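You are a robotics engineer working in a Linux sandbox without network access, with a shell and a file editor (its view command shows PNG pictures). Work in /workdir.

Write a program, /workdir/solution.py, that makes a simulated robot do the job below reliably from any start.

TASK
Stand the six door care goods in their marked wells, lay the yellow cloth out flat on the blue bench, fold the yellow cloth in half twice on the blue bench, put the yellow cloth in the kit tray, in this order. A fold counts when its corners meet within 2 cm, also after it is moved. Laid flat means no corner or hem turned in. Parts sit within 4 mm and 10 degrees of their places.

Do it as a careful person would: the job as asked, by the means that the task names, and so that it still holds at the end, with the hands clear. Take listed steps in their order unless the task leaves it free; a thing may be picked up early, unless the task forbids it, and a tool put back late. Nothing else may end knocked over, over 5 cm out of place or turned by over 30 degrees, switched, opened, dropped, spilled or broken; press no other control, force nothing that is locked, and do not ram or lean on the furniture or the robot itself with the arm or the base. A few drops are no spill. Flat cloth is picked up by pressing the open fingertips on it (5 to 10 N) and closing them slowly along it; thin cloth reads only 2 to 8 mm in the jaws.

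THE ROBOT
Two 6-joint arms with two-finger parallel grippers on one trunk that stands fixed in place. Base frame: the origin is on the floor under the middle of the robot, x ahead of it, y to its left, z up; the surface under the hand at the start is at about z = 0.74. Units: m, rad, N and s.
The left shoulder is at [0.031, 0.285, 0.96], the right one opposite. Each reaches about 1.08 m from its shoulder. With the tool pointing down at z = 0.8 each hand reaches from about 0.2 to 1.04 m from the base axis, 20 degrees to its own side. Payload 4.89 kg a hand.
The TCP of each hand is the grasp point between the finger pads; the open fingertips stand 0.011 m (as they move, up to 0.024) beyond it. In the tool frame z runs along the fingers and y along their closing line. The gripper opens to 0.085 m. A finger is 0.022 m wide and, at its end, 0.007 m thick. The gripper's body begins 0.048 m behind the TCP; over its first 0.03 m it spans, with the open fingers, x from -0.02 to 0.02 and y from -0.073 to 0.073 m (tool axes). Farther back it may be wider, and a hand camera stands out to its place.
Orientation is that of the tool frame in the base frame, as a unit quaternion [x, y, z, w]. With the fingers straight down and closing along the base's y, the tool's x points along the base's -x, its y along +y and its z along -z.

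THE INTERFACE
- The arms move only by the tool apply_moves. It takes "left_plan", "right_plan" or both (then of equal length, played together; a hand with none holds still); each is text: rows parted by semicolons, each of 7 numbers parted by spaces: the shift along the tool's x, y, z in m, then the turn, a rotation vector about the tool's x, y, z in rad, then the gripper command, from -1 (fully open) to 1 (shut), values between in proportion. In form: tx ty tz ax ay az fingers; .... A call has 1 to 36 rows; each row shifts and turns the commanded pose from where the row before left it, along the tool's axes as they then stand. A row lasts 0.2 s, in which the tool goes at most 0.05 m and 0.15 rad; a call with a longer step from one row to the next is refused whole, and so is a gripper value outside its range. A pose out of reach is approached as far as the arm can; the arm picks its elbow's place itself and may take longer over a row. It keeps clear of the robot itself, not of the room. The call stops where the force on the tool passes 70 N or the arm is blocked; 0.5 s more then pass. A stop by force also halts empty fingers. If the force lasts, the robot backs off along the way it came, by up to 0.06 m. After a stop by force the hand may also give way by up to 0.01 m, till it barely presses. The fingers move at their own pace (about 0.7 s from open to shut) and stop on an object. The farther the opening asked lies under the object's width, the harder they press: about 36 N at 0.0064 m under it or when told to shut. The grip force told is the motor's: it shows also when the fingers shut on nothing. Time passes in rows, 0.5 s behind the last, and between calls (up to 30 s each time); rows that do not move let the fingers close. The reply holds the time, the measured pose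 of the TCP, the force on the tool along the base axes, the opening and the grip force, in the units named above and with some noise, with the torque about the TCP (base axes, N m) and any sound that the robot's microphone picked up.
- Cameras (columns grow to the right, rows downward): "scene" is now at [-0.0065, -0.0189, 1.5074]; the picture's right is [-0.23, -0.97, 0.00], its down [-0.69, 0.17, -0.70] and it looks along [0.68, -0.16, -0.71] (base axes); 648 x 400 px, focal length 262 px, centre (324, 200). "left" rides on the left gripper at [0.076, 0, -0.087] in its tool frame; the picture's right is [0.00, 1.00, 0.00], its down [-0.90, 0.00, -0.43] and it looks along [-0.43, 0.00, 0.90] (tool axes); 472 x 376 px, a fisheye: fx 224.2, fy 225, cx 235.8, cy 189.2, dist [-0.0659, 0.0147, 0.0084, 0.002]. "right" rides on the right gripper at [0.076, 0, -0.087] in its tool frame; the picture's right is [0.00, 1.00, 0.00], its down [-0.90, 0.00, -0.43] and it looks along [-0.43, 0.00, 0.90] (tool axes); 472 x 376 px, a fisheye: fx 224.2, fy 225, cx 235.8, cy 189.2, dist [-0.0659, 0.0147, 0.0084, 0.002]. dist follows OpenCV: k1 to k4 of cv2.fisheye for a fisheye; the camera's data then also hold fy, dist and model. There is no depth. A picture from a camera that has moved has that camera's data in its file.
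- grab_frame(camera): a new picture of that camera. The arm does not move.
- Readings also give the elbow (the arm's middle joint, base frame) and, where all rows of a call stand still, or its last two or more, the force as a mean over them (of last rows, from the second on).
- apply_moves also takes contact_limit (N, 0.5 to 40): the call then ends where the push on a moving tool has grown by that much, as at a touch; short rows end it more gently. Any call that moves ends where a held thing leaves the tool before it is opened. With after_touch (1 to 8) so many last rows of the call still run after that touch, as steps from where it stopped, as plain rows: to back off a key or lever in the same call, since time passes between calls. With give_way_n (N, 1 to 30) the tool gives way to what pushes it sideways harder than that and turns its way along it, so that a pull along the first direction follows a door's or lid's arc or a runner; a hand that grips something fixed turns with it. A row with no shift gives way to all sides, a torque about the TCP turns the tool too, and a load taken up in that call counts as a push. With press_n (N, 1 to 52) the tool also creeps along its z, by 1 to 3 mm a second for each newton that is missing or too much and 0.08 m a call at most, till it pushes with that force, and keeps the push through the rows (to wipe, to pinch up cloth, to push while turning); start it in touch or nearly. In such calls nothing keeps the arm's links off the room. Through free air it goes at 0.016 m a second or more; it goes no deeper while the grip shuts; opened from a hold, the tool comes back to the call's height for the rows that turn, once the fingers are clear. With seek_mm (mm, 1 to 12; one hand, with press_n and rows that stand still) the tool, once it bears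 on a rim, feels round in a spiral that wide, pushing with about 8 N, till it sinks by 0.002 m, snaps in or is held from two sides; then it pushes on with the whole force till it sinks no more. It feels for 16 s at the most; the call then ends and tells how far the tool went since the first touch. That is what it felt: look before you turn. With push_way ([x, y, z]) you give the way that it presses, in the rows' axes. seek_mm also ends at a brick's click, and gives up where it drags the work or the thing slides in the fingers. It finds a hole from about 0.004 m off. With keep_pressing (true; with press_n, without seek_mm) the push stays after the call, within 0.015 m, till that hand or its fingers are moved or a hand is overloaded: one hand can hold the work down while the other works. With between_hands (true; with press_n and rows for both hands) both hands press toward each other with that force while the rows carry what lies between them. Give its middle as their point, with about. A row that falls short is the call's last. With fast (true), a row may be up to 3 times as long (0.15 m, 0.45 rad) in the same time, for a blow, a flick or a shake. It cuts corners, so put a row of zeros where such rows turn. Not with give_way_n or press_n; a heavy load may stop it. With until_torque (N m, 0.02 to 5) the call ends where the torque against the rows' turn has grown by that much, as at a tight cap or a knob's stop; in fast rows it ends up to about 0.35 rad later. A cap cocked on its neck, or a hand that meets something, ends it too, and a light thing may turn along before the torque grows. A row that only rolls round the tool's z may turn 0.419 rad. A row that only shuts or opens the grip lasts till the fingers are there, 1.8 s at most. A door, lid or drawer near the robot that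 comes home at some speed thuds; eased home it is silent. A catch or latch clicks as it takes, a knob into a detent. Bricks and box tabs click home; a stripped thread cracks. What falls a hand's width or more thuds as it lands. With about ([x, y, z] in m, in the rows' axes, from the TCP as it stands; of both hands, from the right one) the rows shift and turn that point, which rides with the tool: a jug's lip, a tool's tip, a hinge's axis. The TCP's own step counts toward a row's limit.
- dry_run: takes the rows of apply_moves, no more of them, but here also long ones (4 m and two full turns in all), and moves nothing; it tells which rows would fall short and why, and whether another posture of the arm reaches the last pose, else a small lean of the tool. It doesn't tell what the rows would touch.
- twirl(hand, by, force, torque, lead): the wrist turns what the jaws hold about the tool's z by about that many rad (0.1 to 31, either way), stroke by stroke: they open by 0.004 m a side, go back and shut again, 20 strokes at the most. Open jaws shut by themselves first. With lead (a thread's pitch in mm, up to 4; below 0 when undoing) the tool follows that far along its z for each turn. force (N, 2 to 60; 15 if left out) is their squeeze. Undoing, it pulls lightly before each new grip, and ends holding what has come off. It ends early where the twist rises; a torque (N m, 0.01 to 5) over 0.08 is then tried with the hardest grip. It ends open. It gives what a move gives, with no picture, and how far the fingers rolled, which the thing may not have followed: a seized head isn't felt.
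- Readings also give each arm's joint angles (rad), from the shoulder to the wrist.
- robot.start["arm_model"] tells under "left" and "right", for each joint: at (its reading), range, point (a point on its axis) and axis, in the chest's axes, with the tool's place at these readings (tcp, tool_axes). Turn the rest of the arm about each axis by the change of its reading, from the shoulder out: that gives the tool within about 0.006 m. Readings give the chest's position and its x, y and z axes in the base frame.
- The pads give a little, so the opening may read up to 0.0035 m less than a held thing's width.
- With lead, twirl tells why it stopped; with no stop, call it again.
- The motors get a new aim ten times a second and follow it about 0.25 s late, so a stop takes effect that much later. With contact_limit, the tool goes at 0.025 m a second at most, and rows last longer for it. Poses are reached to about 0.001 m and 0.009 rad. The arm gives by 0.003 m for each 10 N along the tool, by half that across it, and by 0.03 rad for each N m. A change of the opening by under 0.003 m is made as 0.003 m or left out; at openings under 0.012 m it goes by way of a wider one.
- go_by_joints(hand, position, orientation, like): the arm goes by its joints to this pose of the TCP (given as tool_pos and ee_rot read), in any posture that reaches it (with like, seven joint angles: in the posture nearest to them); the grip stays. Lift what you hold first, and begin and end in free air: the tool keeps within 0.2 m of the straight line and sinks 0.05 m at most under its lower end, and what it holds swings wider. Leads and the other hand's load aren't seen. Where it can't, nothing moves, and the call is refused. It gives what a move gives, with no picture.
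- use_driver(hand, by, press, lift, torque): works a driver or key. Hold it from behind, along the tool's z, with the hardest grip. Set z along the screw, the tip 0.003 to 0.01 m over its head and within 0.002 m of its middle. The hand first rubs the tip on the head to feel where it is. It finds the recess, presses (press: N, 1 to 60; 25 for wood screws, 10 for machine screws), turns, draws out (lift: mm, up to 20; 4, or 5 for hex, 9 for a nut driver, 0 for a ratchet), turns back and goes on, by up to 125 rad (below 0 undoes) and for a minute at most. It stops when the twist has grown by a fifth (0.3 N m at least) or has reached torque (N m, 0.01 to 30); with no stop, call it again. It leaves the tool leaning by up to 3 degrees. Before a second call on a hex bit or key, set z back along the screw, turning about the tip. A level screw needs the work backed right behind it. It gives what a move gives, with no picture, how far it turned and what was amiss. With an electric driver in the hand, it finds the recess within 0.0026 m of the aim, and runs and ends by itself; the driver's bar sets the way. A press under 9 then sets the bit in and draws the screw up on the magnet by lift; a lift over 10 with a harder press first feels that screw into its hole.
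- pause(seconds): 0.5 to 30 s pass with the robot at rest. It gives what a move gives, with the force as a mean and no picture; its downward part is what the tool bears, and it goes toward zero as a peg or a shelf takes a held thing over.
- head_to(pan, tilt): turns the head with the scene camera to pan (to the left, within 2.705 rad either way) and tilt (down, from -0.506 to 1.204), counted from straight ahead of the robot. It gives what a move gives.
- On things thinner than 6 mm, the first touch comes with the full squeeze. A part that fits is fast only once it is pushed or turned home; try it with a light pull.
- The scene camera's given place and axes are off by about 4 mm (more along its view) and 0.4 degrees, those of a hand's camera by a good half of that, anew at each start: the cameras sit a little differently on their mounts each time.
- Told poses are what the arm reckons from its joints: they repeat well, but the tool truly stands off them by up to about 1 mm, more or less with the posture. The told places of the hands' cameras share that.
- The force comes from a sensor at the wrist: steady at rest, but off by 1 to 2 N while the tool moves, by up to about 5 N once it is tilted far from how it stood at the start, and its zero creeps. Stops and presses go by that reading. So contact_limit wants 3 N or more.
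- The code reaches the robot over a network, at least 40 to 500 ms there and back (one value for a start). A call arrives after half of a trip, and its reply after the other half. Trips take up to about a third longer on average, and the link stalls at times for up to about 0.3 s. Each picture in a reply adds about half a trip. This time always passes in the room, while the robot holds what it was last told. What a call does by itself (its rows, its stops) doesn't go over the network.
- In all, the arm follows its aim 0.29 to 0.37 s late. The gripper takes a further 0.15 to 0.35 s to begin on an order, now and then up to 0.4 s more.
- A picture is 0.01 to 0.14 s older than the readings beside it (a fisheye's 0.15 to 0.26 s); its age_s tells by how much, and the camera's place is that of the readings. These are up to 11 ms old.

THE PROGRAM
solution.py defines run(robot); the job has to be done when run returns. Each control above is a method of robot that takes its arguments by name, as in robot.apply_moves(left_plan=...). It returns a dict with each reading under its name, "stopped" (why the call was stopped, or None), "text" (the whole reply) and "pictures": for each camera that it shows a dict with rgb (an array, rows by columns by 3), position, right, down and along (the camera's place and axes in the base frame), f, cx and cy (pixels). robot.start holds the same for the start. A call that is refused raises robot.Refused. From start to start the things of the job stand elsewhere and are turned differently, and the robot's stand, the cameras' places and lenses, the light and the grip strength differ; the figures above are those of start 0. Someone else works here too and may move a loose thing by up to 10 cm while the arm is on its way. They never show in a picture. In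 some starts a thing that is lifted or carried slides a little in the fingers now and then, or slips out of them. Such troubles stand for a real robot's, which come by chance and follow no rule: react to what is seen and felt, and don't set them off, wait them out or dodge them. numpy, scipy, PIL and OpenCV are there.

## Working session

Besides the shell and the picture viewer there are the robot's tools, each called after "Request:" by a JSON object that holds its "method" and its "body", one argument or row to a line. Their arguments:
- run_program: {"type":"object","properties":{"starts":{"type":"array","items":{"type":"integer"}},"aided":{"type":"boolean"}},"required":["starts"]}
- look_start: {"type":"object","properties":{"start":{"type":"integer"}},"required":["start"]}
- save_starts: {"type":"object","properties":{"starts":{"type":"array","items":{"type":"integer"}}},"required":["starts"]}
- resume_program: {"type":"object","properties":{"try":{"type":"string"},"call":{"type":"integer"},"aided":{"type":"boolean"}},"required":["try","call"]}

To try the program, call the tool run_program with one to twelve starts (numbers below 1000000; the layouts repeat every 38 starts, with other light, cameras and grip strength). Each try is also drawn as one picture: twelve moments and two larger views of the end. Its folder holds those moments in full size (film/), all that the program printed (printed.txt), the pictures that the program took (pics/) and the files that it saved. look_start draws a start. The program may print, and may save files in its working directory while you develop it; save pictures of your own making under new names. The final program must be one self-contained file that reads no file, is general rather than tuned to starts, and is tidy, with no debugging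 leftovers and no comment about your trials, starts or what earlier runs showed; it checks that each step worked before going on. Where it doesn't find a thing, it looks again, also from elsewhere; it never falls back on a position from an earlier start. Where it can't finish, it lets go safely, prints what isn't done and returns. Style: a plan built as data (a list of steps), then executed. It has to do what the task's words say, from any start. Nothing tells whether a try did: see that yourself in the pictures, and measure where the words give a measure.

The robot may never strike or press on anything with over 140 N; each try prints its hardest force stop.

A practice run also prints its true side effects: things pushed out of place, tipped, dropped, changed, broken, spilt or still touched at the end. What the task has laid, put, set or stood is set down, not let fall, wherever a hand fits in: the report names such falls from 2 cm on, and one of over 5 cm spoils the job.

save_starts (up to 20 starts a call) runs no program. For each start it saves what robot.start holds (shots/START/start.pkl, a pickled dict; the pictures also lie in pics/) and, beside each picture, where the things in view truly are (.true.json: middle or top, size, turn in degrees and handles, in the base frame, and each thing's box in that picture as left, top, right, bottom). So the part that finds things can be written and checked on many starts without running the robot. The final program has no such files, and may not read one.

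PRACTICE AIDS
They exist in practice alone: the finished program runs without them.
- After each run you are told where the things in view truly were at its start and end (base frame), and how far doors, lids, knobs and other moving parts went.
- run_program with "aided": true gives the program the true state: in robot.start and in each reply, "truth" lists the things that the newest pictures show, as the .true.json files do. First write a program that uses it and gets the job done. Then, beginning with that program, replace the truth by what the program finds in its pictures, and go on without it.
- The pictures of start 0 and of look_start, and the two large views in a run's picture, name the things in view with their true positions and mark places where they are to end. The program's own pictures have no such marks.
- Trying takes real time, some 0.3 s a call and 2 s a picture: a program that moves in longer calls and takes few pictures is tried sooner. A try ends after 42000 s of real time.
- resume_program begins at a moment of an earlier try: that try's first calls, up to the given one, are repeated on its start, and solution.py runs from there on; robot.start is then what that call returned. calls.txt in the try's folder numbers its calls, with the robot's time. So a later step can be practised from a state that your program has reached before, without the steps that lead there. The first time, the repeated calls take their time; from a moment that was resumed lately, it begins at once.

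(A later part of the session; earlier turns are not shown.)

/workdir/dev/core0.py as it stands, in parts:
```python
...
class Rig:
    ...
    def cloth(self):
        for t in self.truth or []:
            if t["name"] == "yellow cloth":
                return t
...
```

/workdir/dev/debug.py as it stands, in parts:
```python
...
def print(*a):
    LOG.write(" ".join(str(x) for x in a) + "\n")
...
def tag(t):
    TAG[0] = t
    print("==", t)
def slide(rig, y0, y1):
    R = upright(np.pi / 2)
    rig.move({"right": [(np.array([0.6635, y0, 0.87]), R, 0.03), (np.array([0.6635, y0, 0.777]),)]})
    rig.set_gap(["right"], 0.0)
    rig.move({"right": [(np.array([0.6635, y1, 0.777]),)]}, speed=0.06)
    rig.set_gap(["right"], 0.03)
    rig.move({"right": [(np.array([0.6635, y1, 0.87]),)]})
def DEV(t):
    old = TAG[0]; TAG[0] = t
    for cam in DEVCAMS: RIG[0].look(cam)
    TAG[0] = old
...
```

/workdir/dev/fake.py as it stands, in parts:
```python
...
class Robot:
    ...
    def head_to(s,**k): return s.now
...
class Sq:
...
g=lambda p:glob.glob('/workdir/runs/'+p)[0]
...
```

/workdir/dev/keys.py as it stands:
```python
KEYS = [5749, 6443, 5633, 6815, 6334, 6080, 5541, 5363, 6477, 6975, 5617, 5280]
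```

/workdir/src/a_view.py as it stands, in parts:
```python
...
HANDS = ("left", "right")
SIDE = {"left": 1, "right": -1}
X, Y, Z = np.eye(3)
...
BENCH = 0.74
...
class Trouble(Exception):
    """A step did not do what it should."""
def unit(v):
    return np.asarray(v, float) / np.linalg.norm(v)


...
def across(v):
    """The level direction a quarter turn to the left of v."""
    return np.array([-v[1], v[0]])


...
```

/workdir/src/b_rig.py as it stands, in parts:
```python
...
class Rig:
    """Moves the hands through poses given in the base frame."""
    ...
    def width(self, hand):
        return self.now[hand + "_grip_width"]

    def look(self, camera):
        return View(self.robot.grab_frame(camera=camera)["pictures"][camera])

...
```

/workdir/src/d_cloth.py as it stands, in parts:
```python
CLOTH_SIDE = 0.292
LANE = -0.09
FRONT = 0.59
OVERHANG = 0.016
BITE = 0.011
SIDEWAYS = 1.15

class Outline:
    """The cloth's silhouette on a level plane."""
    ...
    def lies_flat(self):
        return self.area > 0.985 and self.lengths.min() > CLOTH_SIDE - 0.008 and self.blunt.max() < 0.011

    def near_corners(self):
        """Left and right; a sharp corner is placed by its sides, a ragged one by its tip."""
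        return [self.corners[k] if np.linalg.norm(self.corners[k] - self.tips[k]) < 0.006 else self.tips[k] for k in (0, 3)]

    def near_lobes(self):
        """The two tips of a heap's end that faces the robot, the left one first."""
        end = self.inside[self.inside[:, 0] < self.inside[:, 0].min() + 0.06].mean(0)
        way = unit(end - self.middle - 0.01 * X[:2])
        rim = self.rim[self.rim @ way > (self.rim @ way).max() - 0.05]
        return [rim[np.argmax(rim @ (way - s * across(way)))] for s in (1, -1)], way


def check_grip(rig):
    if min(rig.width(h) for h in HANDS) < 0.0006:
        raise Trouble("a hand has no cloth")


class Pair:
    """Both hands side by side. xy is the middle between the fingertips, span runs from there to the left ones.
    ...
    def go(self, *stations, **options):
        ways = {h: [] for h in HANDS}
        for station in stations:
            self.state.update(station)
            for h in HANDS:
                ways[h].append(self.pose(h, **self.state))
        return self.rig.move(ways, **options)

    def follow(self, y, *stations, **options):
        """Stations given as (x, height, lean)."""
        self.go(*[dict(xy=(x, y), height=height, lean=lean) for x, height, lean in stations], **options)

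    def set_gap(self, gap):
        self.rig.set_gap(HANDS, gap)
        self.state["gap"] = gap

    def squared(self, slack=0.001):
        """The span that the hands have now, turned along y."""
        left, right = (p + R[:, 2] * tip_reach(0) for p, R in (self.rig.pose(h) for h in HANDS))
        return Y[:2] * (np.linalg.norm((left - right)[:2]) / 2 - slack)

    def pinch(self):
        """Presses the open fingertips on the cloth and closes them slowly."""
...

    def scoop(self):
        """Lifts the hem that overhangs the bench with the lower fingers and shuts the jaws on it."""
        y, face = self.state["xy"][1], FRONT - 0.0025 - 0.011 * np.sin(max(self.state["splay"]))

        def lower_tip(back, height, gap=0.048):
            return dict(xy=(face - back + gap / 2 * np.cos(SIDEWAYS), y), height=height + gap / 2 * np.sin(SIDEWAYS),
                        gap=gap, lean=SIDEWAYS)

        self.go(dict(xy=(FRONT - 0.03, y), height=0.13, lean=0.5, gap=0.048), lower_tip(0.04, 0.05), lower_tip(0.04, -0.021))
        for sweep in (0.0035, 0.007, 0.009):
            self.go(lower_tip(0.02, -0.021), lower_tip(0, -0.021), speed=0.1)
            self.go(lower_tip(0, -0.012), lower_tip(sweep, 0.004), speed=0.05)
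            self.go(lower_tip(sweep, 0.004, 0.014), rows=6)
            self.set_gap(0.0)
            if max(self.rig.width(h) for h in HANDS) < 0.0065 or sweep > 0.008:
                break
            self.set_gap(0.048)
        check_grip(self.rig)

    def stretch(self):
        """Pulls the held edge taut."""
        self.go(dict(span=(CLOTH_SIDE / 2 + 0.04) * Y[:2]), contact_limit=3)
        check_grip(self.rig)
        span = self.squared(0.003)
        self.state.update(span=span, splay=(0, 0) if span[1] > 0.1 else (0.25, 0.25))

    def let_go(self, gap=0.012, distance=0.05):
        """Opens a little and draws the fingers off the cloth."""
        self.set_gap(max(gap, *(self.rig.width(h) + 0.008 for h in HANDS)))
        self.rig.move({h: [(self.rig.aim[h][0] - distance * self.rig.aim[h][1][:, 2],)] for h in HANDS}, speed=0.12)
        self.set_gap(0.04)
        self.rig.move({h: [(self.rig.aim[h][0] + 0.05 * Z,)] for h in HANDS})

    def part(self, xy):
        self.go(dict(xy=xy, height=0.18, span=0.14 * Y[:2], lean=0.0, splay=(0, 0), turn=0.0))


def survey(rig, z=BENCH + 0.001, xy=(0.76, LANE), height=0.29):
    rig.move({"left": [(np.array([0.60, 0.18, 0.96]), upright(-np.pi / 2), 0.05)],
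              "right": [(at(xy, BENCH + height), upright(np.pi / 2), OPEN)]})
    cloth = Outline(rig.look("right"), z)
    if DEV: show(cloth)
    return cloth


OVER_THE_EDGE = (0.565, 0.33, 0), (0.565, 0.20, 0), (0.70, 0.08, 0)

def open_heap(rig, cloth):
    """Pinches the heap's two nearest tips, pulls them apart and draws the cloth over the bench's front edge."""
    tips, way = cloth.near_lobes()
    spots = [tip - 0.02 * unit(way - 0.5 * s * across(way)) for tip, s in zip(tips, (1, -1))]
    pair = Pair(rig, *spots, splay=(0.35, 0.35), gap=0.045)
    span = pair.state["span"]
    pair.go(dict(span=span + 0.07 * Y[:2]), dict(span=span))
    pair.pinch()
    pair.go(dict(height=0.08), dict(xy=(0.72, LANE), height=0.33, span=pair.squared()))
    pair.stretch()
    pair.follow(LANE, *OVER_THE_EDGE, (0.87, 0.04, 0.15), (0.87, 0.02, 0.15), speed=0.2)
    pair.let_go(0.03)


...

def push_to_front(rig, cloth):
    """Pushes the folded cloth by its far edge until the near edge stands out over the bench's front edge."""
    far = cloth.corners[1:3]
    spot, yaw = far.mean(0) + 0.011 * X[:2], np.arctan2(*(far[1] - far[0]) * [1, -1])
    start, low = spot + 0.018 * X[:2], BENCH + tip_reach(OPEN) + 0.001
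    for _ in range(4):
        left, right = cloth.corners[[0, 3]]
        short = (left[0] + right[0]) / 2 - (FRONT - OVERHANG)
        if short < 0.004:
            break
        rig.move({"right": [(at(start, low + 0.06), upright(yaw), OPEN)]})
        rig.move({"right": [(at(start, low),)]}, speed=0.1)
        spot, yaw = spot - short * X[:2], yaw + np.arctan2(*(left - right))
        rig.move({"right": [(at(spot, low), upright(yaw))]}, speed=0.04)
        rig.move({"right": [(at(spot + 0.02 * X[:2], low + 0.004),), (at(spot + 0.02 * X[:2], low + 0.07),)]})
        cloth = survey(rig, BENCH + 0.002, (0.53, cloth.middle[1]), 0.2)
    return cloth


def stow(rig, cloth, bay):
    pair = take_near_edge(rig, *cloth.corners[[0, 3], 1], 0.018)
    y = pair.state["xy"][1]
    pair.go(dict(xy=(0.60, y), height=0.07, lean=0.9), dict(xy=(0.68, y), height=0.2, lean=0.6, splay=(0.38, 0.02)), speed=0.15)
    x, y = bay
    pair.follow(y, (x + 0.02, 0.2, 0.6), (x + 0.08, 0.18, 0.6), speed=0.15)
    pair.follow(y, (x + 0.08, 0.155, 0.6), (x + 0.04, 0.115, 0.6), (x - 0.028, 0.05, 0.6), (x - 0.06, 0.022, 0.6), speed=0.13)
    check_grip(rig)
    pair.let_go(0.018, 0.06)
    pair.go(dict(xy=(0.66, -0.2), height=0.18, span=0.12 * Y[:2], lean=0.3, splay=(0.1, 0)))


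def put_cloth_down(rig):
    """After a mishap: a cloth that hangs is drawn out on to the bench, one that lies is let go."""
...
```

View /workdir/pics/m.png

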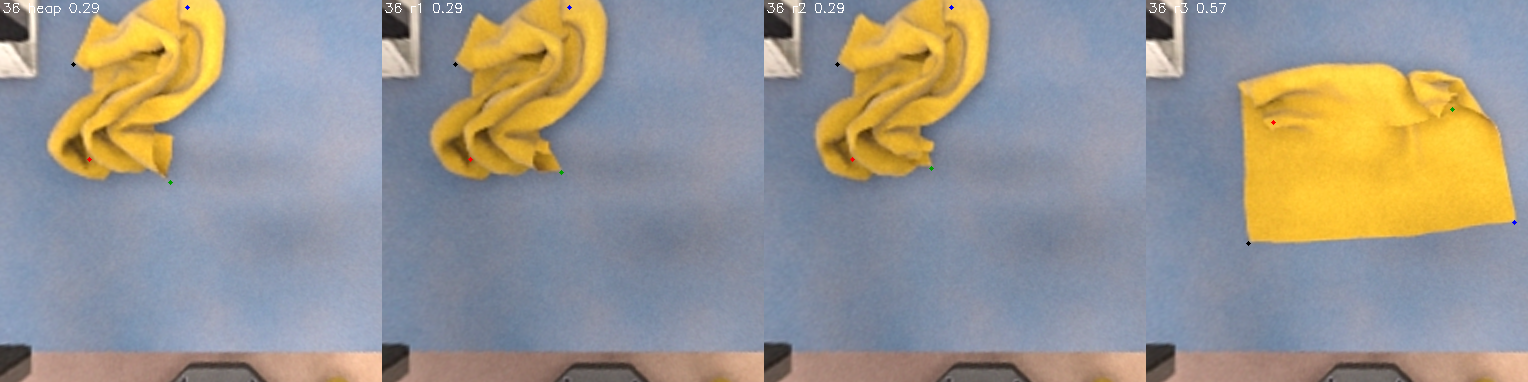

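```bash
cd /workdir && cp src/d_cloth.py dev/d_cloth_018.py && python - <<'E'
s=open('src/d_cloth.py').read()
def rep(a,b):
    global s
    assert s.count(a)==1,(s.count(a),a)
    s=s.replace(a,b)
rep("OVERHANG = 0.016\nBITE = 0.011\n","OVERHANG = 0.014\n")
rep('''    def near_corners(self):
        """Left and right; a sharp corner is placed by its sides, a ragged one by its tip."""
        return''','''    def is_heap(self):
        return self.area < 0.42 or np.linalg.norm(self.tips[0] - self.tips[3]) < 0.15

    def has_side_turned_in(self):
        return self.lengths[[0, 2]].min() > CLOTH_SIDE - 0.025 and self.lengths[[1, 3]].max() < CLOTH_SIDE - 0.015

    def near_corners(self):
        """Left and right. A flat cloth's are placed by its whole square, a sharp one by its sides, a ragged one by its tip."""
        if self.lies_flat():
            a, b, c, d = self.corners
            half = unit(a + b - c - d + across(b + c - a - d)) * CLOTH_SIDE / 2
            return [self.corners.mean(0) + across(half) + s * half for s in (1, -1)]
        return''')
rep('''    def scoop(self):
        """Lifts the hem that overhangs the bench with the lower fingers and shuts the jaws on it."""''',
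'''    def scoop(self, deeper):
        """Lifts the hem that overhangs the bench with the lower fingers, slides in so much deeper and shuts the jaws."""''')
rep('''            self.go(lower_tip(0, -0.012), lower_tip(sweep, 0.004), speed=0.05)
            self.go(lower_tip(sweep, 0.004, 0.014), rows=6)
''','''            back, height = sweep - deeper, 0.009 if deeper else 0.004
            self.go(lower_tip(0, -0.012), lower_tip(sweep, 0.004), lower_tip(sweep, height), speed=0.05)
            self.go(lower_tip(back, height, 0.03), lower_tip(back, height, 0.014), rows=3)
''')
a=s.index("def open_heap"); b=s.index("def push_to_front")
s=s[:a]+'''def pinch_and_draw(pair):
    """Pinches the cloth, pulls the pinches apart and draws the cloth over the bench's front edge."""
    pair.pinch()
    pair.go(dict(height=0.08), dict(xy=(0.72, LANE), height=0.33, span=pair.squared()), dict(turn=0.0))
    pair.stretch()
    pair.follow(LANE, *OVER_THE_EDGE, (0.87, 0.04, 0.15), (0.87, 0.02, 0.15), speed=0.2)
    pair.let_go(0.03)


def open_heap(rig, cloth, inset):
    """Takes a heap by its two nearest tips."""
    above = np.clip(cloth.middle - [0.04, 0.03], (0.62, -0.3), (0.82, 0.0))
    tips, way = survey(rig, BENCH + 0.012, above, 0.24).near_lobes()
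    spots = [tip - inset * unit(way - 0.5 * s * across(way)) for tip, s in zip(tips, (1, -1))]
    pair = Pair(rig, *spots, splay=(0.35, 0.35), gap=0.045)
    span = pair.state["span"]
    pair.go(dict(span=span + 0.07 * Y[:2]), dict(span=span))
    pinch_and_draw(pair)


def draw_by_side(rig, cloth):
    """Takes the cloth by its right side, so that hems turned in at the sides come to lie near and far."""
    far, near = cloth.corners[2:]
    line = unit(near - far)
    spots = near - 0.022 * line - 0.028 * across(line), far + 0.022 * line - 0.028 * across(line)
    pair = Pair(rig, *spots, turn=np.pi / 2, alike=True, gap=0.045)
    pair.state["span"] = -across(pair.state["span"])
    pair.go(dict(xy=(0.72, LANE), height=0.2, turn=0.0), dict(xy=np.mean(spots, 0), height=0.13, turn=np.pi / 2))
    pinch_and_draw(pair)


def take_near_edge(rig, left, right, inset=0.015, deeper=0.0, alike=False):
    """Takes the edge that overhangs the bench by its ends, and notes how far each end reaches into the jaws."""
    splay = 0.2 if left[1] - right[1] - 2 * inset < 0.17 else 0.0
    pair = Pair(rig, (FRONT, left[1] - inset), (FRONT, right[1] + inset), splay=(splay, splay), alike=alike)
    pair.scoop(deeper)
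    pair.bites = pair.state["xy"][0] - np.array([left[0], right[0]]) - 0.002 - deeper / 3
    if DEV: print("BITES", pair.bites, pair.state["xy"]); DEV("gbit")
    return pair


def fetch_near_edge(rig, cloth, **options):
    """Drags the near edge out over the bench's front edge and takes it there."""
    left, right = cloth.near_corners()
    length, line = np.linalg.norm(left - right), unit(left - right)
    inward, splay = -across(line) * 0.03, 0.25 * (length < 0.21)
    pair = Pair(rig, left + inward - 0.018 * line, right + inward + 0.018 * line, splay=(splay, splay))
    edge = np.array([FRONT - OVERHANG, np.clip(pair.state["xy"][1], LANE - 0.015, LANE + 0.015)])
    pair.drag(*[edge + [0.03, s * (length / 2 - 0.018)] for s in (1, -1)])
    if DEV: DEV("gdrag")
    return take_near_edge(rig, *[edge + [0, s * length / 2] for s in (1, -1)], **options)


def hang(pair):
    pair.follow(LANE, (0.60, 0.09, 0.9), (0.70, 0.33, 0.0))
    check_grip(pair.rig)


def draw_out(rig, cloth):
    """Hangs the cloth by its near corners and draws it back on to the bench over the front edge."""
    pair = fetch_near_edge(rig, cloth)
    hang(pair)
    if pair.state["span"][1] < CLOTH_SIDE / 2 - 0.018:
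        pair.stretch()
    pair.follow(LANE, *OVER_THE_EDGE, (0.855, 0.07, 0.0), (0.875, 0.03, 0.05), speed=0.18)
    check_grip(rig)
    pair.set_gap(max(0.016, *(rig.width(h) + 0.008 for h in HANDS)))
    pair.follow(LANE, (0.908, 0.018, 0.25), speed=0.08)
    pair.go(dict(gap=0.04, height=0.04), dict(xy=(0.86, LANE), height=0.12))


def fold_over(pair, hem, slack):
    """Draws the hanging cloth on to the bench till its lower hem is at x = hem, then lays the held hem back on that one."""
    rig, half = pair.rig, pair.state["span"][1]
    hang(pair)
    pair.follow(LANE, *OVER_THE_EDGE, (hem + 0.2, 0.055, 0), speed=0.18)
    pair.follow(LANE, (hem + CLOTH_SIDE - pair.bites.mean() - slack, 0.05, 0), speed=0.1)
    pair.follow(LANE, (hem + 0.216, 0.10, 0.2), (hem + 0.146, 0.12, 0.45), (hem + 0.05, 0.06, 1.05), speed=0.12)
    check_grip(rig)
    goals = []
    for hand, corner, bite in zip(HANDS, (0, 3), pair.bites):
        due = np.array([hem, LANE + SIDE[hand] * (half + 0.015)])
        tip = Outline(rig.look(hand), BENCH, (hem - 0.03, hem + 0.08, due[1] - 0.05, due[1] + 0.05)).tips[corner]
        if DEV: print("BELOW", tip, "due", due)
        goals.append(due + np.clip(tip - due, -0.02, 0.02) + [bite + 0.003, 0])
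    goal = np.mean(goals, 0)
    pair.go(dict(xy=goal + [0.015, 0], height=0.032, lean=1.1, span=unit(goals[0] - goals[1]) * half),
            dict(xy=goal, height=0.021), speed=0.08)
    pair.let_go()
    pair.part((0.6, LANE))


def first_fold(rig, cloth, hem=FRONT - OVERHANG):
    fold_over(fetch_near_edge(rig, cloth), hem, 0.0115)


def turn_lengthwise(rig, cloth, drag=False):
    """Lifts the once folded cloth by its paired corners and lays it down with a short side over the front edge."""
    if drag: pair = fetch_near_edge(rig, cloth, inset=0.018, deeper=0.008, alike=True)
    else: pair = take_near_edge(rig, *cloth.corners[[0, 3]], 0.018, 0.008, alike=True)
    x, y = FRONT - OVERHANG + pair.state["span"][1] + 0.014, LANE - 0.015
    pair.follow(pair.state["xy"][1], (0.60, 0.07, 0.9), (0.68, 0.19, 0.3), speed=0.18)
    pair.go(*[dict(xy=(x, y + 0.05 * k), turn=k * np.pi / 6) for k in (1, 2, 3)])
    check_grip(rig)
    pair.go(*[dict(xy=(x, y + back), height=height, lean=lean)
              for back, height, lean in ((0.15, 0.14, 0.3), (0.11, 0.115, 0.4), (0.05, 0.065, 0.5), (0, 0.018, 0.65))], speed=0.12)
    check_grip(rig)
    pair.let_go(0.014)
    pair.go(dict(height=0.18, lean=0.3), dict(xy=(0.68, LANE), turn=0.0, lean=0.0))


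def second_fold(rig, cloth):
    fold_over(take_near_edge(rig, *cloth.corners[[0, 3]], deeper=0.008), FRONT + 0.012, 0.021)


'''+s[b:]
rep("take_near_edge(rig, *cloth.corners[[0, 3], 1], 0.018)","take_near_edge(rig, *cloth.corners[[0, 3]], 0.018, 0.008)")
open('src/d_cloth.py','w').write(s)
E
cat > dev/exp15.py <<'E'
DEVCAMS = ["scene"]
def run(robot):
    rig = Rig(robot)
    key = round(robot.start["left_tool_pos"][0] * 1e4)
    k = KEYS.index(key) if key in KEYS else 0
    drag = k in (0, 3, 6)
    print("VARIANT", k, "drag" if drag else "")
    robot.head_to(pan=-0.1, tilt=0.65)
    try:
        slide(rig, -0.33, -0.43)
        heaps = 0
        for n in range(7):
            tag(f"r{n}" if n else "heap"); c = survey(rig)
            if c.lies_flat() or n == 6 or n == 5 and c.area > 0.95: break
            try:
                tag(f"g{n}")
                if c.is_heap():
                    heaps += 1; open_heap(rig, c, 0.014 + 0.007 * heaps)
                elif c.has_side_turned_in():
                    print("SIDE"); draw_by_side(rig, c)
                else:
                    draw_out(rig, c)
            except Trouble as e:
                print("TROUBLE", e); put_cloth_down(rig)
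        if c.area < 0.9: raise Trouble("not flat")
        tag("gf1"); first_fold(rig, c, FRONT + 0.012 if drag else FRONT - OVERHANG)
        tag("fold1"); c = survey(rig, 0.742, (0.55, LANE))
        tag("gturn"); turn_lengthwise(rig, c, drag)
        tag("fold1t"); c = survey(rig, 0.742, (0.62, LANE))
        if c.area > 0.56: raise Trouble("fold came open")
        tag("gf2"); second_fold(rig, c)
        tag("fold2"); c = survey(rig, 0.742, (0.55, LANE), 0.2)
        tag("fold2p"); c = push_to_front(rig, c)
        slide(rig, -0.427, -0.327)
        tag("gstow"); stow(rig, c, (0.762, -0.33))
        tag("end"); survey(rig, 0.756, (0.76, -0.33), 0.2)
    except Trouble as e:
        print("FAILED", e); tag("gfail"); rig.look("scene")
    except Exception:
        print(traceback.format_exc())
E
cat dev/fake.py; cat dev/kin.py | head -70
```

```text
"""Kinematic stand-in: checks rows, reach and code paths."""
import sys,pickle,numpy as np,glob,os
from scipy.spatial.transform import Rotation as Rot
sys.path.insert(0,'/workdir/dev'); import kin
os.makedirs('/tmp/fk',exist_ok=True); os.chdir('/tmp/fk')
ns={}; exec(open('/workdir/solution.py').read(),ns)
class Robot:
    class Refused(Exception): pass
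    def __init__(s,pics):
        s.start=pickle.load(open('/workdir/shots/5/start.pkl','rb')); s.now={k:v for k,v in s.start.items() if k!='pictures'}; s.pics=pics
        s.arm={h:kin.Arm(s.start,h) for h in ('left','right')}
        for h,a in s.arm.items(): a.ik(a.tcp,a.R0)
    def head_to(s,**k): return s.now
    def grab_frame(s,camera):
        p=pickle.load(open(s.pics.get(ns['TAG'][0].rstrip('p'),s.pics['flat']),'rb')); return dict(pictures={camera:p},truth=p['truth'])
    def apply_moves(s,**k):
        s.now=dict(s.now,stopped=None); hs=[h for h in ('left','right') if h+'_plan' in k]; warn={}
        for rows in zip(*[k[h+'_plan'].split(';') for h in hs]):
            if 'contact_limit' in k and len(hs)==2 and abs(s.now['left_tool_pos'][1]-s.now['right_tool_pos'][1])>0.25: s.now['stopped']='touch'; break
            for h,r in zip(hs,rows):
                p=np.array(s.now[h+'_tool_pos']); R=Rot.from_quat(s.now[h+'_ee_rot'])
                r=np.array(r.split(),float); assert np.linalg.norm(r[:3])<=0.05 and np.linalg.norm(r[3:6])<=0.15
                p=p+R.apply(r[:3]); R=R*Rot.from_rotvec(r[3:6]); m=ns['spare_reach'](h,p,R.as_matrix()); e,room,j=s.arm[h].ik(p,R.as_matrix())
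                if m<0.008: warn['REACH'+h]=min(warn.get('REACH'+h,(9,)),(round(m,3),p.round(3).tolist()))
                if room<0.03: warn['JOINT'+h]=min(warn.get('JOINT'+h,(9,)),(round(room,3),j,p.round(3).tolist()))
                s.now[h+'_tool_pos']=p; s.now[h+'_ee_rot']=R.as_quat(); s.now[h+'_grip_width']=max(0.002,(1-r[6])/2*0.085); s.now[h+'_grasp_force']=20
            d=kin.gap(*s.arm.values())
            if d<0.03: warn['ARMS']=min(warn.get('ARMS',(9,)),(round(d,3),np.round(s.now['left_tool_pos'],3).tolist(),np.round(s.now['right_tool_pos'],3).tolist()))
        for w,v in warn.items(): print(ns['TAG'][0],w,*v)
        rows=k[hs[0]+'_plan'].split(';'); assert len(rows)<=36
        s.now['t']+=0.2*len(rows)+0.7
        return s.now

class Sq:
    def __init__(s,x0,x1,y0,y1,area=1):
        s.corners=s.tips=np.array([[x0,y1],[x1,y1],[x1,y0],[x0,y0]]); s.middle=s.corners.mean(0); s.area=area; s.lengths=s.blunt=s.waves=np.zeros(4)
    def lies_flat(s): return s.area==1
    def near_corners(s): return list(s.corners[[0,3]])
Real=ns['Outline']; cnt=[0]
def Out(view,z,window=None):
    t=ns['TAG'][0]
    if window is not None and t in('gf1','gf2'):
        x,y=window[0]+0.03,(window[2]+window[3])/2; return Sq(x,x+.1,y,y)
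    if t=='r2': return Sq(.605,.897,-.236,.056)
    if t=='fold1': return Sq(.574,.72,-.236,.056)
    if t=='fold1t': return Sq(.574,.866,-.11,.04)
    if t=='fold2': return Sq(.602,.75,-.163,-.017)
    if t=='fold2p':
        cnt[0]+=1; d=[0,.014,.028][min(cnt[0],2)]; return Sq(.602-d,.75-d,-.163,-.017)
    return Real(view,z)
ns['Outline']=Out
g=lambda p:glob.glob('/workdir/runs/'+p)[0]
ns['run'](Robot(dict(heap=g('013_start21/d001*'),r1=g('017_start12/d*_r1_*'),flat=g('013_start4/d*two*'))))
import numpy as np
from scipy.spatial.transform import Rotation as Rot
class Arm:
    def __init__(s,start,h):
        m=start['arm_model'][h]; s.at=np.array(m['at']); s.rng=np.array(m['range']); s.pt=np.array(m['point'])+[0,0,0.96]; s.ax=np.array(m['axis'],float)
        s.tcp=np.array(m['tcp'])+[0,0,0.96]; s.R0=np.array(m['tool_axes']).T; s.q=s.at.copy(); s.idx=[0,1,3,4,5,6]
    def fk(s,q):
        R=np.eye(3); t=np.zeros(3); P=[]; A=[]
        for i in s.idx:
            p=R@s.pt[i]+t; a=R@s.ax[i]/np.linalg.norm(s.ax[i]); P.append(p); A.append(a)
            D=Rot.from_rotvec(a*(q[i]-s.at[i])).as_matrix(); R=D@R; t=D@(t-p)+p
        return R@s.tcp+t,R@s.R0,np.array(P),np.array(A)
    def ik(s,p,R):
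        q=s.q.copy()
        for _ in range(12):
            pp,RR,P,A=s.fk(q); e=np.r_[p-pp,Rot.from_matrix(R@RR.T).as_rotvec()]
            if abs(e).max()<1e-4: break
            J=np.vstack([np.cross(A,pp-P).T,A.T]); q[s.idx]+=np.clip(np.linalg.solve(J.T@J+1e-5*np.eye(6),J.T@e),-.3,.3)
        s.q=q; s.P=np.vstack([P,pp-RR[:,2]*0.075]); s.tool=(pp,RR)
        room=np.minimum(q-s.rng[:,0],s.rng[:,1]-q)[s.idx]
        return abs(e).max(),room.min(),s.idx[int(room.argmin())]
    def balls(s):
        P=s.P; out=[]
        for a,b,r in ((P[2],P[3],0.045),(P[3],P[4],0.045),(P[4],P[5],0.045),(P[5],P[6],0.038)):
            out+=[(*(a+(b-a)*u),r) for u in np.linspace(0,1,9)]
        p,R=s.tool; out.append((*(p+R@[0.076,0,-0.095]),0.025))
        return np.array(out)
def gap(a,b):
    A,B=a.balls(),b.balls(); return (np.linalg.norm(A[:,None,:3]-B[None,:,:3],axis=2)-A[:,3:]-B[:,3]).min()
```

```bash
cd /workdir && sed -i 's/cloth.middle - \[0.04, 0.03\]/cloth.middle + [-0.04, 0.04]/' src/d_cloth.py && python - <<'E'
s=open('dev/fake.py').read()
s=s.replace("    def near_corners(s)","    def is_heap(s): return False\n    def has_side_turned_in(s): return s.area==.85\n    def near_corners(s)")
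s=s.replace("    if t=='r2': return Sq(.605,.897,-.236,.056)","    if t=='r2': return Sq(.60,.897,-.225,.03,.85)\n    if t=='r3': return Sq(.605,.897,-.236,.056)")
s=s.replace("Sq(.574,.866,-.11,.04)","Sq(.574,.866,-.11,.04,.5)").replace("Sq(.574,.72,-.236,.056)","Sq(.574,.72,-.236,.056,.5)")
s=s.replace("dict(heap=g('013_start21/d001*'),","dict(heap=g('018_start36/d001*'),g0=g('018_start36/d001*'),")
open('dev/fake.py','w').write(s)
E
cat src/a_view.py src/b_rig.py src/d_cloth.py dev/debug.py dev/keys.py dev/exp15.py > solution.py && python dev/fake.py; grep -vE "^  t=|^CLOTH" /tmp/fk/log.txt | cut -c1-150; grep -A14 SIDE /tmp/fk/log.txt | cut -c1-200
```

```text
VARIANT 2 
== heap
OUTLINE area 1.012 len [0.2931 0.2974 0.2902 0.2896] blunt [0.0056 0.0054 0.0021 0.0007] waves [0.001  0.0031 0.0008 0.0024] corners [[0.6, 0.062], [0
== gf1
BITES [0.0089 0.0089] (np.float64(0.5868594120861892), np.float64(-0.08261270579993009))
BELOW [0.576 0.056] due [0.576 0.056]
BELOW [ 0.576 -0.236] due [ 0.576 -0.236]
== fold1
OUTLINE area 0.5 len [0. 0. 0. 0.] blunt [0. 0. 0. 0.] waves [0. 0. 0. 0.] corners [[0.574, 0.056], [0.72, 0.056], [0.72, -0.236], [0.574, -0.236]]
== gturn
BITES [0.0162 0.0162] (np.float64(0.5948594120861891), np.float64(-0.09))
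== fold1t
OUTLINE area 0.5 len [0. 0. 0. 0.] blunt [0. 0. 0. 0.] waves [0. 0. 0. 0.] corners [[0.574, 0.04], [0.866, 0.04], [0.866, -0.11], [0.574, -0.11]]
== gf2
BITES [0.014 0.014] (np.float64(0.5926740494474434), np.float64(-0.034999999999999996))
BELOW [ 0.602 -0.015] due [ 0.602 -0.015]
BELOW [ 0.602 -0.165] due [ 0.602 -0.165]
== fold2
OUTLINE area 1 len [0. 0. 0. 0.] blunt [0. 0. 0. 0.] waves [0. 0. 0. 0.] corners [[0.602, -0.017], [0.75, -0.017], [0.75, -0.163], [0.602, -0.163]]
== fold2p
OUTLINE area 1 len [0. 0. 0. 0.] blunt [0. 0. 0. 0.] waves [0. 0. 0. 0.] corners [[0.588, -0.017], [0.736, -0.017], [0.736, -0.163], [0.588, -0.163]]
OUTLINE area 1 len [0. 0. 0. 0.] blunt [0. 0. 0. 0.] waves [0. 0. 0. 0.] corners [[0.574, -0.017], [0.722, -0.017], [0.722, -0.163], [0.574, -0.163]]
== gstow
BITES [0.014 0.014] (np.float64(0.5926740494474434), np.float64(-0.09000000000000001))
== end
OUTLINE area 0.927 len [0.2812 0.2846 0.2769 0.2771] blunt [0.0061 0.005  0.0014 0.0004] waves [0.001  0.0028 0.0013 0.0025] corners [[0.607, 0.053], 
```

```bash
cd /workdir && sed -i "s/ns\['TAG'\]\[0\].rstrip('p')/ns['TAG'][0]/" dev/fake.py && python dev/fake.py; grep -vE "^  t=|^CLOTH" /tmp/fk/log.txt | cut -c1-100 | head -20; grep -A12 SIDE /tmp/fk/log.txt | cut -c1-200
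```

```text
g2 REACHright -0.015 [0.846, -0.09, 1.094]
g2 JOINTright -1.169 3 [0.72, -0.215, 1.094]
g2 JOINTright -1.878 3 [0.565, -0.213, 0.964]
g2 JOINTright -1.17 3 [0.866, -0.213, 0.784]
g2 JOINTright -1.18 3 [0.859, -0.213, 0.833]
g2 JOINTright -1.18 3 [0.859, -0.213, 0.833]
g2 JOINTright -1.161 3 [0.859, -0.213, 0.858]
r3 JOINTright -1.138 3 [0.855, -0.207, 0.89]
gf1 JOINTright -1.861 3 [0.635, -0.218, 0.794]
gf1 JOINTright -1.871 3 [0.635, -0.218, 0.766]
gf1 JOINTright -1.871 3 [0.635, -0.218, 0.766]
gf1 JOINTright -1.956 3 [0.606, -0.218, 0.766]
gf1 JOINTright -1.947 3 [0.606, -0.218, 0.79]
gf1 JOINTright -2.511 3 [0.543, -0.221, 0.847]
gf1 JOINTright -2.341 3 [0.549, -0.221, 0.749]
gf1 JOINTright -2.327 3 [0.575, -0.221, 0.774]
gf1 JOINTright -2.328 3 [0.568, -0.221, 0.765]
gf1 JOINTright -2.327 3 [0.565, -0.221, 0.76]
gf1 JOINTright -2.421 3 [0.581, -0.221, 0.845]
gf1 JOINTright -1.886 3 [0.565, -0.221, 0.964]
gf1 JOINTright -1.313 3 [0.794, -0.221, 0.818]
gf1 JOINTright -2.334 3 [0.605, -0.221, 0.812]
gf1 JOINTright -2.36 3 [0.566, -0.221, 0.772]
gf1 JOINTright -2.36 3 [0.566, -0.221, 0.772]
gf1 JOINTright -2.481 3 [0.522, -0.221, 0.795]
gf1 JOINTright -2.481 3 [0.522, -0.221, 0.795]
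gf1 JOINTright -2.539 3 [0.522, -0.221, 0.845]
gf1 JOINTright -2.545 3 [0.532, -0.222, 0.857]
fold1 JOINTright -1.801 3 [0.587, -0.195, 0.964]
gturn JOINTright -2.507 3 [0.543, -0.218, 0.847]
gturn JOINTright -2.337 3 [0.549, -0.218, 0.749]
gturn JOINTright -2.33 3 [0.575, -0.218, 0.779]
gturn JOINTright -2.325 3 [0.576, -0.218, 0.777]
gturn JOINTright -2.314 3 [0.573, -0.218, 0.765]
gturn JOINTright -2.408 3 [0.581, -0.218, 0.825]
gturn JOINTright -1.778 3 [0.693, -0.208, 0.953]
gturn JOINTright -1.168 3 [0.846, -0.12, 0.777]
gturn JOINTright -1.168 3 [0.846, -0.12, 0.777]
gturn JOINTright -1.184 3 [0.846, -0.15, 0.817]
gturn JOINTright -1.184 3 [0.846, -0.15, 0.817]
gturn JOINTright -1.173 3 [0.846, -0.15, 0.842]
gturn JOINTright -1.59 3 [0.68, -0.218, 0.942]
fold1t JOINTright -1.587 3 [0.677, -0.212, 0.946]
gf2 JOINTright -2.372 3 [0.542, -0.099, 0.847]
gf2 JOINTright -2.195 3 [0.557, -0.099, 0.749]
gf2 JOINTright -2.206 3 [0.573, -0.099, 0.779]
gf2 JOINTright -2.201 3 [0.574, -0.099, 0.777]
gf2 JOINTright -2.192 3 [0.571, -0.1, 0.765]
gf2 JOINTright -2.377 3 [0.582, -0.155, 0.845]
gf2 JOINTright -1.88 3 [0.565, -0.155, 0.964]
gf2 JOINTright -1.184 3 [0.821, -0.155, 0.817]
gf2 JOINTright -2.229 3 [0.632, -0.155, 0.812]
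gf2 JOINTright -2.25 3 [0.598, -0.155, 0.772]
gf2 JOINTright -2.25 3 [0.598, -0.155, 0.772]
gf2 JOINTright -2.385 3 [0.554, -0.165, 0.794]
gf2 JOINTright -2.385 3 [0.554, -0.165, 0.794]
gf2 JOINTright -2.438 3 [0.554, -0.165, 0.844]
gf2 JOINTright -2.458 3 [0.559, -0.172, 0.855]
fold2 JOINTright -1.833 3 [0.588, -0.195, 0.941]
fold2p JOINTright -1.747 3 [0.571, -0.09, 0.928]
fold2p JOINTright -1.209 3 [0.779, -0.09, 0.752]
fold2p JOINTright -1.377 3 [0.735, -0.09, 0.752]
fold2p JOINTright -1.302 3 [0.755, -0.09, 0.756]
fold2p JOINTright -1.832 3 [0.53, -0.09, 0.94]
fold2p JOINTright -1.793 3 [0.553, -0.09, 0.928]
fold2p JOINTright -1.209 3 [0.779, -0.09, 0.752]
fold2p JOINTright -1.42 3 [0.723, -0.09, 0.752]
fold2p JOINTright -1.347 3 [0.743, -0.09, 0.756]
fold2p JOINTright -1.832 3 [0.53, -0.09, 0.94]
fold2p JOINTright -1.916 3 [0.589, -0.24, 0.909]
fold2p JOINTright -1.886 3 [0.663, -0.427, 0.777]
fold2p JOINTright -1.886 3 [0.663, -0.416, 0.777]
fold2p JOINTright -1.864 3 [0.663, -0.327, 0.777]
fold2p JOINTright -1.85 3 [0.663, -0.327, 0.808]
gstow JOINTright -2.46 3 [0.542, -0.149, 0.847]
gstow JOINTright -2.294 3 [0.547, -0.149, 0.749]
gstow JOINTright -2.287 3 [0.573, -0.149, 0.779]
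gstow JOINTright -2.282 3 [0.574, -0.149, 0.777]
gstow JOINTright -2.272 3 [0.571, -0.15, 0.765]
gstow JOINTright -2.36 3 [0.582, -0.15, 0.825]
gstow JOINTright -1.98 3 [0.689, -0.199, 0.96]
gstow JOINTright -2.178 3 [0.688, -0.385, 0.782]
gstow JOINTright -2.178 3 [0.688, -0.385, 0.782]
gstow JOINTright -2.279 3 [0.655, -0.387, 0.831]
gstow JOINTright -2.279 3 [0.655, -0.387, 0.831]
gstow JOINTright -2.274 3 [0.655, -0.387, 0.856]
gstow JOINTright -2.22 3 [0.654, -0.373, 0.893]
end JOINTright -1.918 3 [0.669, -0.321, 0.94]
VARIANT 2 
== heap
OUTLINE area 0.301 len [0.0324 0.2565 0.3469 0.1594] blunt [0.0011 0.0018 0.116  0.03  ] waves [0.02
== g0
OUTLINE area 0.284 len [0.0324 0.2466 0.3381 0.1565] blunt [0.0009 0.002  0.11   0.0331] waves [0.02
== r1
OUTLINE area 0.61 len [0.192  0.2359 0.2048 0.2972] blunt [0.0122 0.0041 0.0149 0.0117] waves [0.007
== g1
BITES [0.0089 0.0089] (np.float64(0.5868594120861892), np.float64(-0.09660452898220968))
== r2
OUTLINE area 0.85 len [0. 0. 0. 0.] blunt [0. 0. 0. 0.] waves [0. 0. 0. 0.] corners [[0.6, 0.03], [0
== g2
SIDE
== r3
OUTLINE area 1 len [0. 0. 0. 0.] blunt [0. 0. 0. 0.] waves [0. 0. 0. 0.] corners [[0.605, 0.056], [0
== gf1
BITES [0.0089 0.0089] (np.float64(0.5868594120861892), np.float64(-0.08999999999999998))
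BELOW [0.576 0.056] due [0.576 0.056]
BELOW [ 0.576 -0.236] due [ 0.576 -0.236]
== fold1
SIDE
  t=80.6 l [ 0.622  -0.197   0.8908] e0.0 w=0.0450 g=20 F=[0.0, 0.0, 0.0] r [ 0.875  -0.197   0.8908] e0.0 w=0.0450 g=20 F=[0.0, 0.0, 0.0]   (0s)
  t=82.1 l [ 0.622  -0.197   0.7708] e0.0 w=0.0450 g=20 F=[0.0, 0.0, 0.0] r [ 0.875  -0.197   0.7708] e0.0 w=0.0450 g=20 F=[0.0, 0.0, 0.0]   (0s)
  t=83.6 l [ 0.622  -0.197   0.7708] e0.0 w=0.0450 g=20 F=[0.0, 0.0, 0.0] r [ 0.875  -0.197   0.7708] e0.0 w=0.0450 g=20 F=[0.0, 0.0, 0.0] {'press_n': 7}  (0s)
  t=85.1 l [ 0.622  -0.197   0.7708] e0.0 w=0.0020 g=20 F=[0.0, 0.0, 0.0] r [ 0.875  -0.197   0.7708] e0.0 w=0.0020 g=20 F=[0.0, 0.0, 0.0] {'press_n': 7}  (0s)
  t=90.0 l [0.72   0.0355 1.094 ] e0.0 w=0.0020 g=20 F=[0.0, 0.0, 0.0] r [ 0.72   -0.2155  1.094 ] e0.0 w=0.0020 g=20 F=[0.0, 0.0, 0.0]   (0s)
  t=91.1 l [0.72   0.0355 1.094 ] e60.5 w=0.0020 g=20 F=[0.0, 0.0, 0.0] r [ 0.72   -0.2155  1.094 ] e60.5 w=0.0020 g=20 F=[0.0, 0.0, 0.0] {'contact_limit': 3} {'stopped': 'touch'} (0s)
  t=95.8 l [0.8664 0.0325 0.7837] e0.0 w=0.0020 g=20 F=[0.0, 0.0, 0.0] r [ 0.8664 -0.2125  0.7837] e0.0 w=0.0020 g=20 F=[0.0, 0.0, 0.0]   (0s)
  t=97.1 l [0.8664 0.0325 0.7837] e0.0 w=0.0300 g=20 F=[0.0, 0.0, 0.0] r [ 0.8664 -0.2125  0.7837] e0.0 w=0.0300 g=20 F=[0.0, 0.0, 0.0]   (0s)
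  t=98.6 l [0.8589 0.0325 0.8332] e0.0 w=0.0300 g=20 F=[0.0, 0.0, 0.0] r [ 0.8589 -0.2125  0.8332] e0.0 w=0.0300 g=20 F=[0.0, 0.0, 0.0]   (0s)
  t=99.9 l [0.8589 0.0325 0.8332] e0.0 w=0.0400 g=20 F=[0.0, 0.0, 0.0] r [ 0.8589 -0.2125  0.8332] e0.0 w=0.0400 g=20 F=[0.0, 0.0, 0.0]   (0s)
  t=101.2 l [0.8589 0.0325 0.8832] e0.0 w=0.0400 g=20 F=[0.0, 0.0, 0.0] r [ 0.8589 -0.2125  0.8832] e0.0 w=0.0400 g=20 F=[0.0, 0.0, 0.0]   (0s)
== r3
```

```bash
cd /workdir && sed -i 's/dict(xy=(0.72, LANE), height=0.33, span=pair.squared()), dict(turn=0.0))/dict(xy=(0.68, LANE), height=0.33, span=pair.squared()), dict(turn=0.0))/' src/d_cloth.py && cat src/a_view.py src/b_rig.py src/d_cloth.py dev/debug.py dev/keys.py dev/exp15.py > solution.py && python dev/fake.py | head
```

```text
(no output)
```

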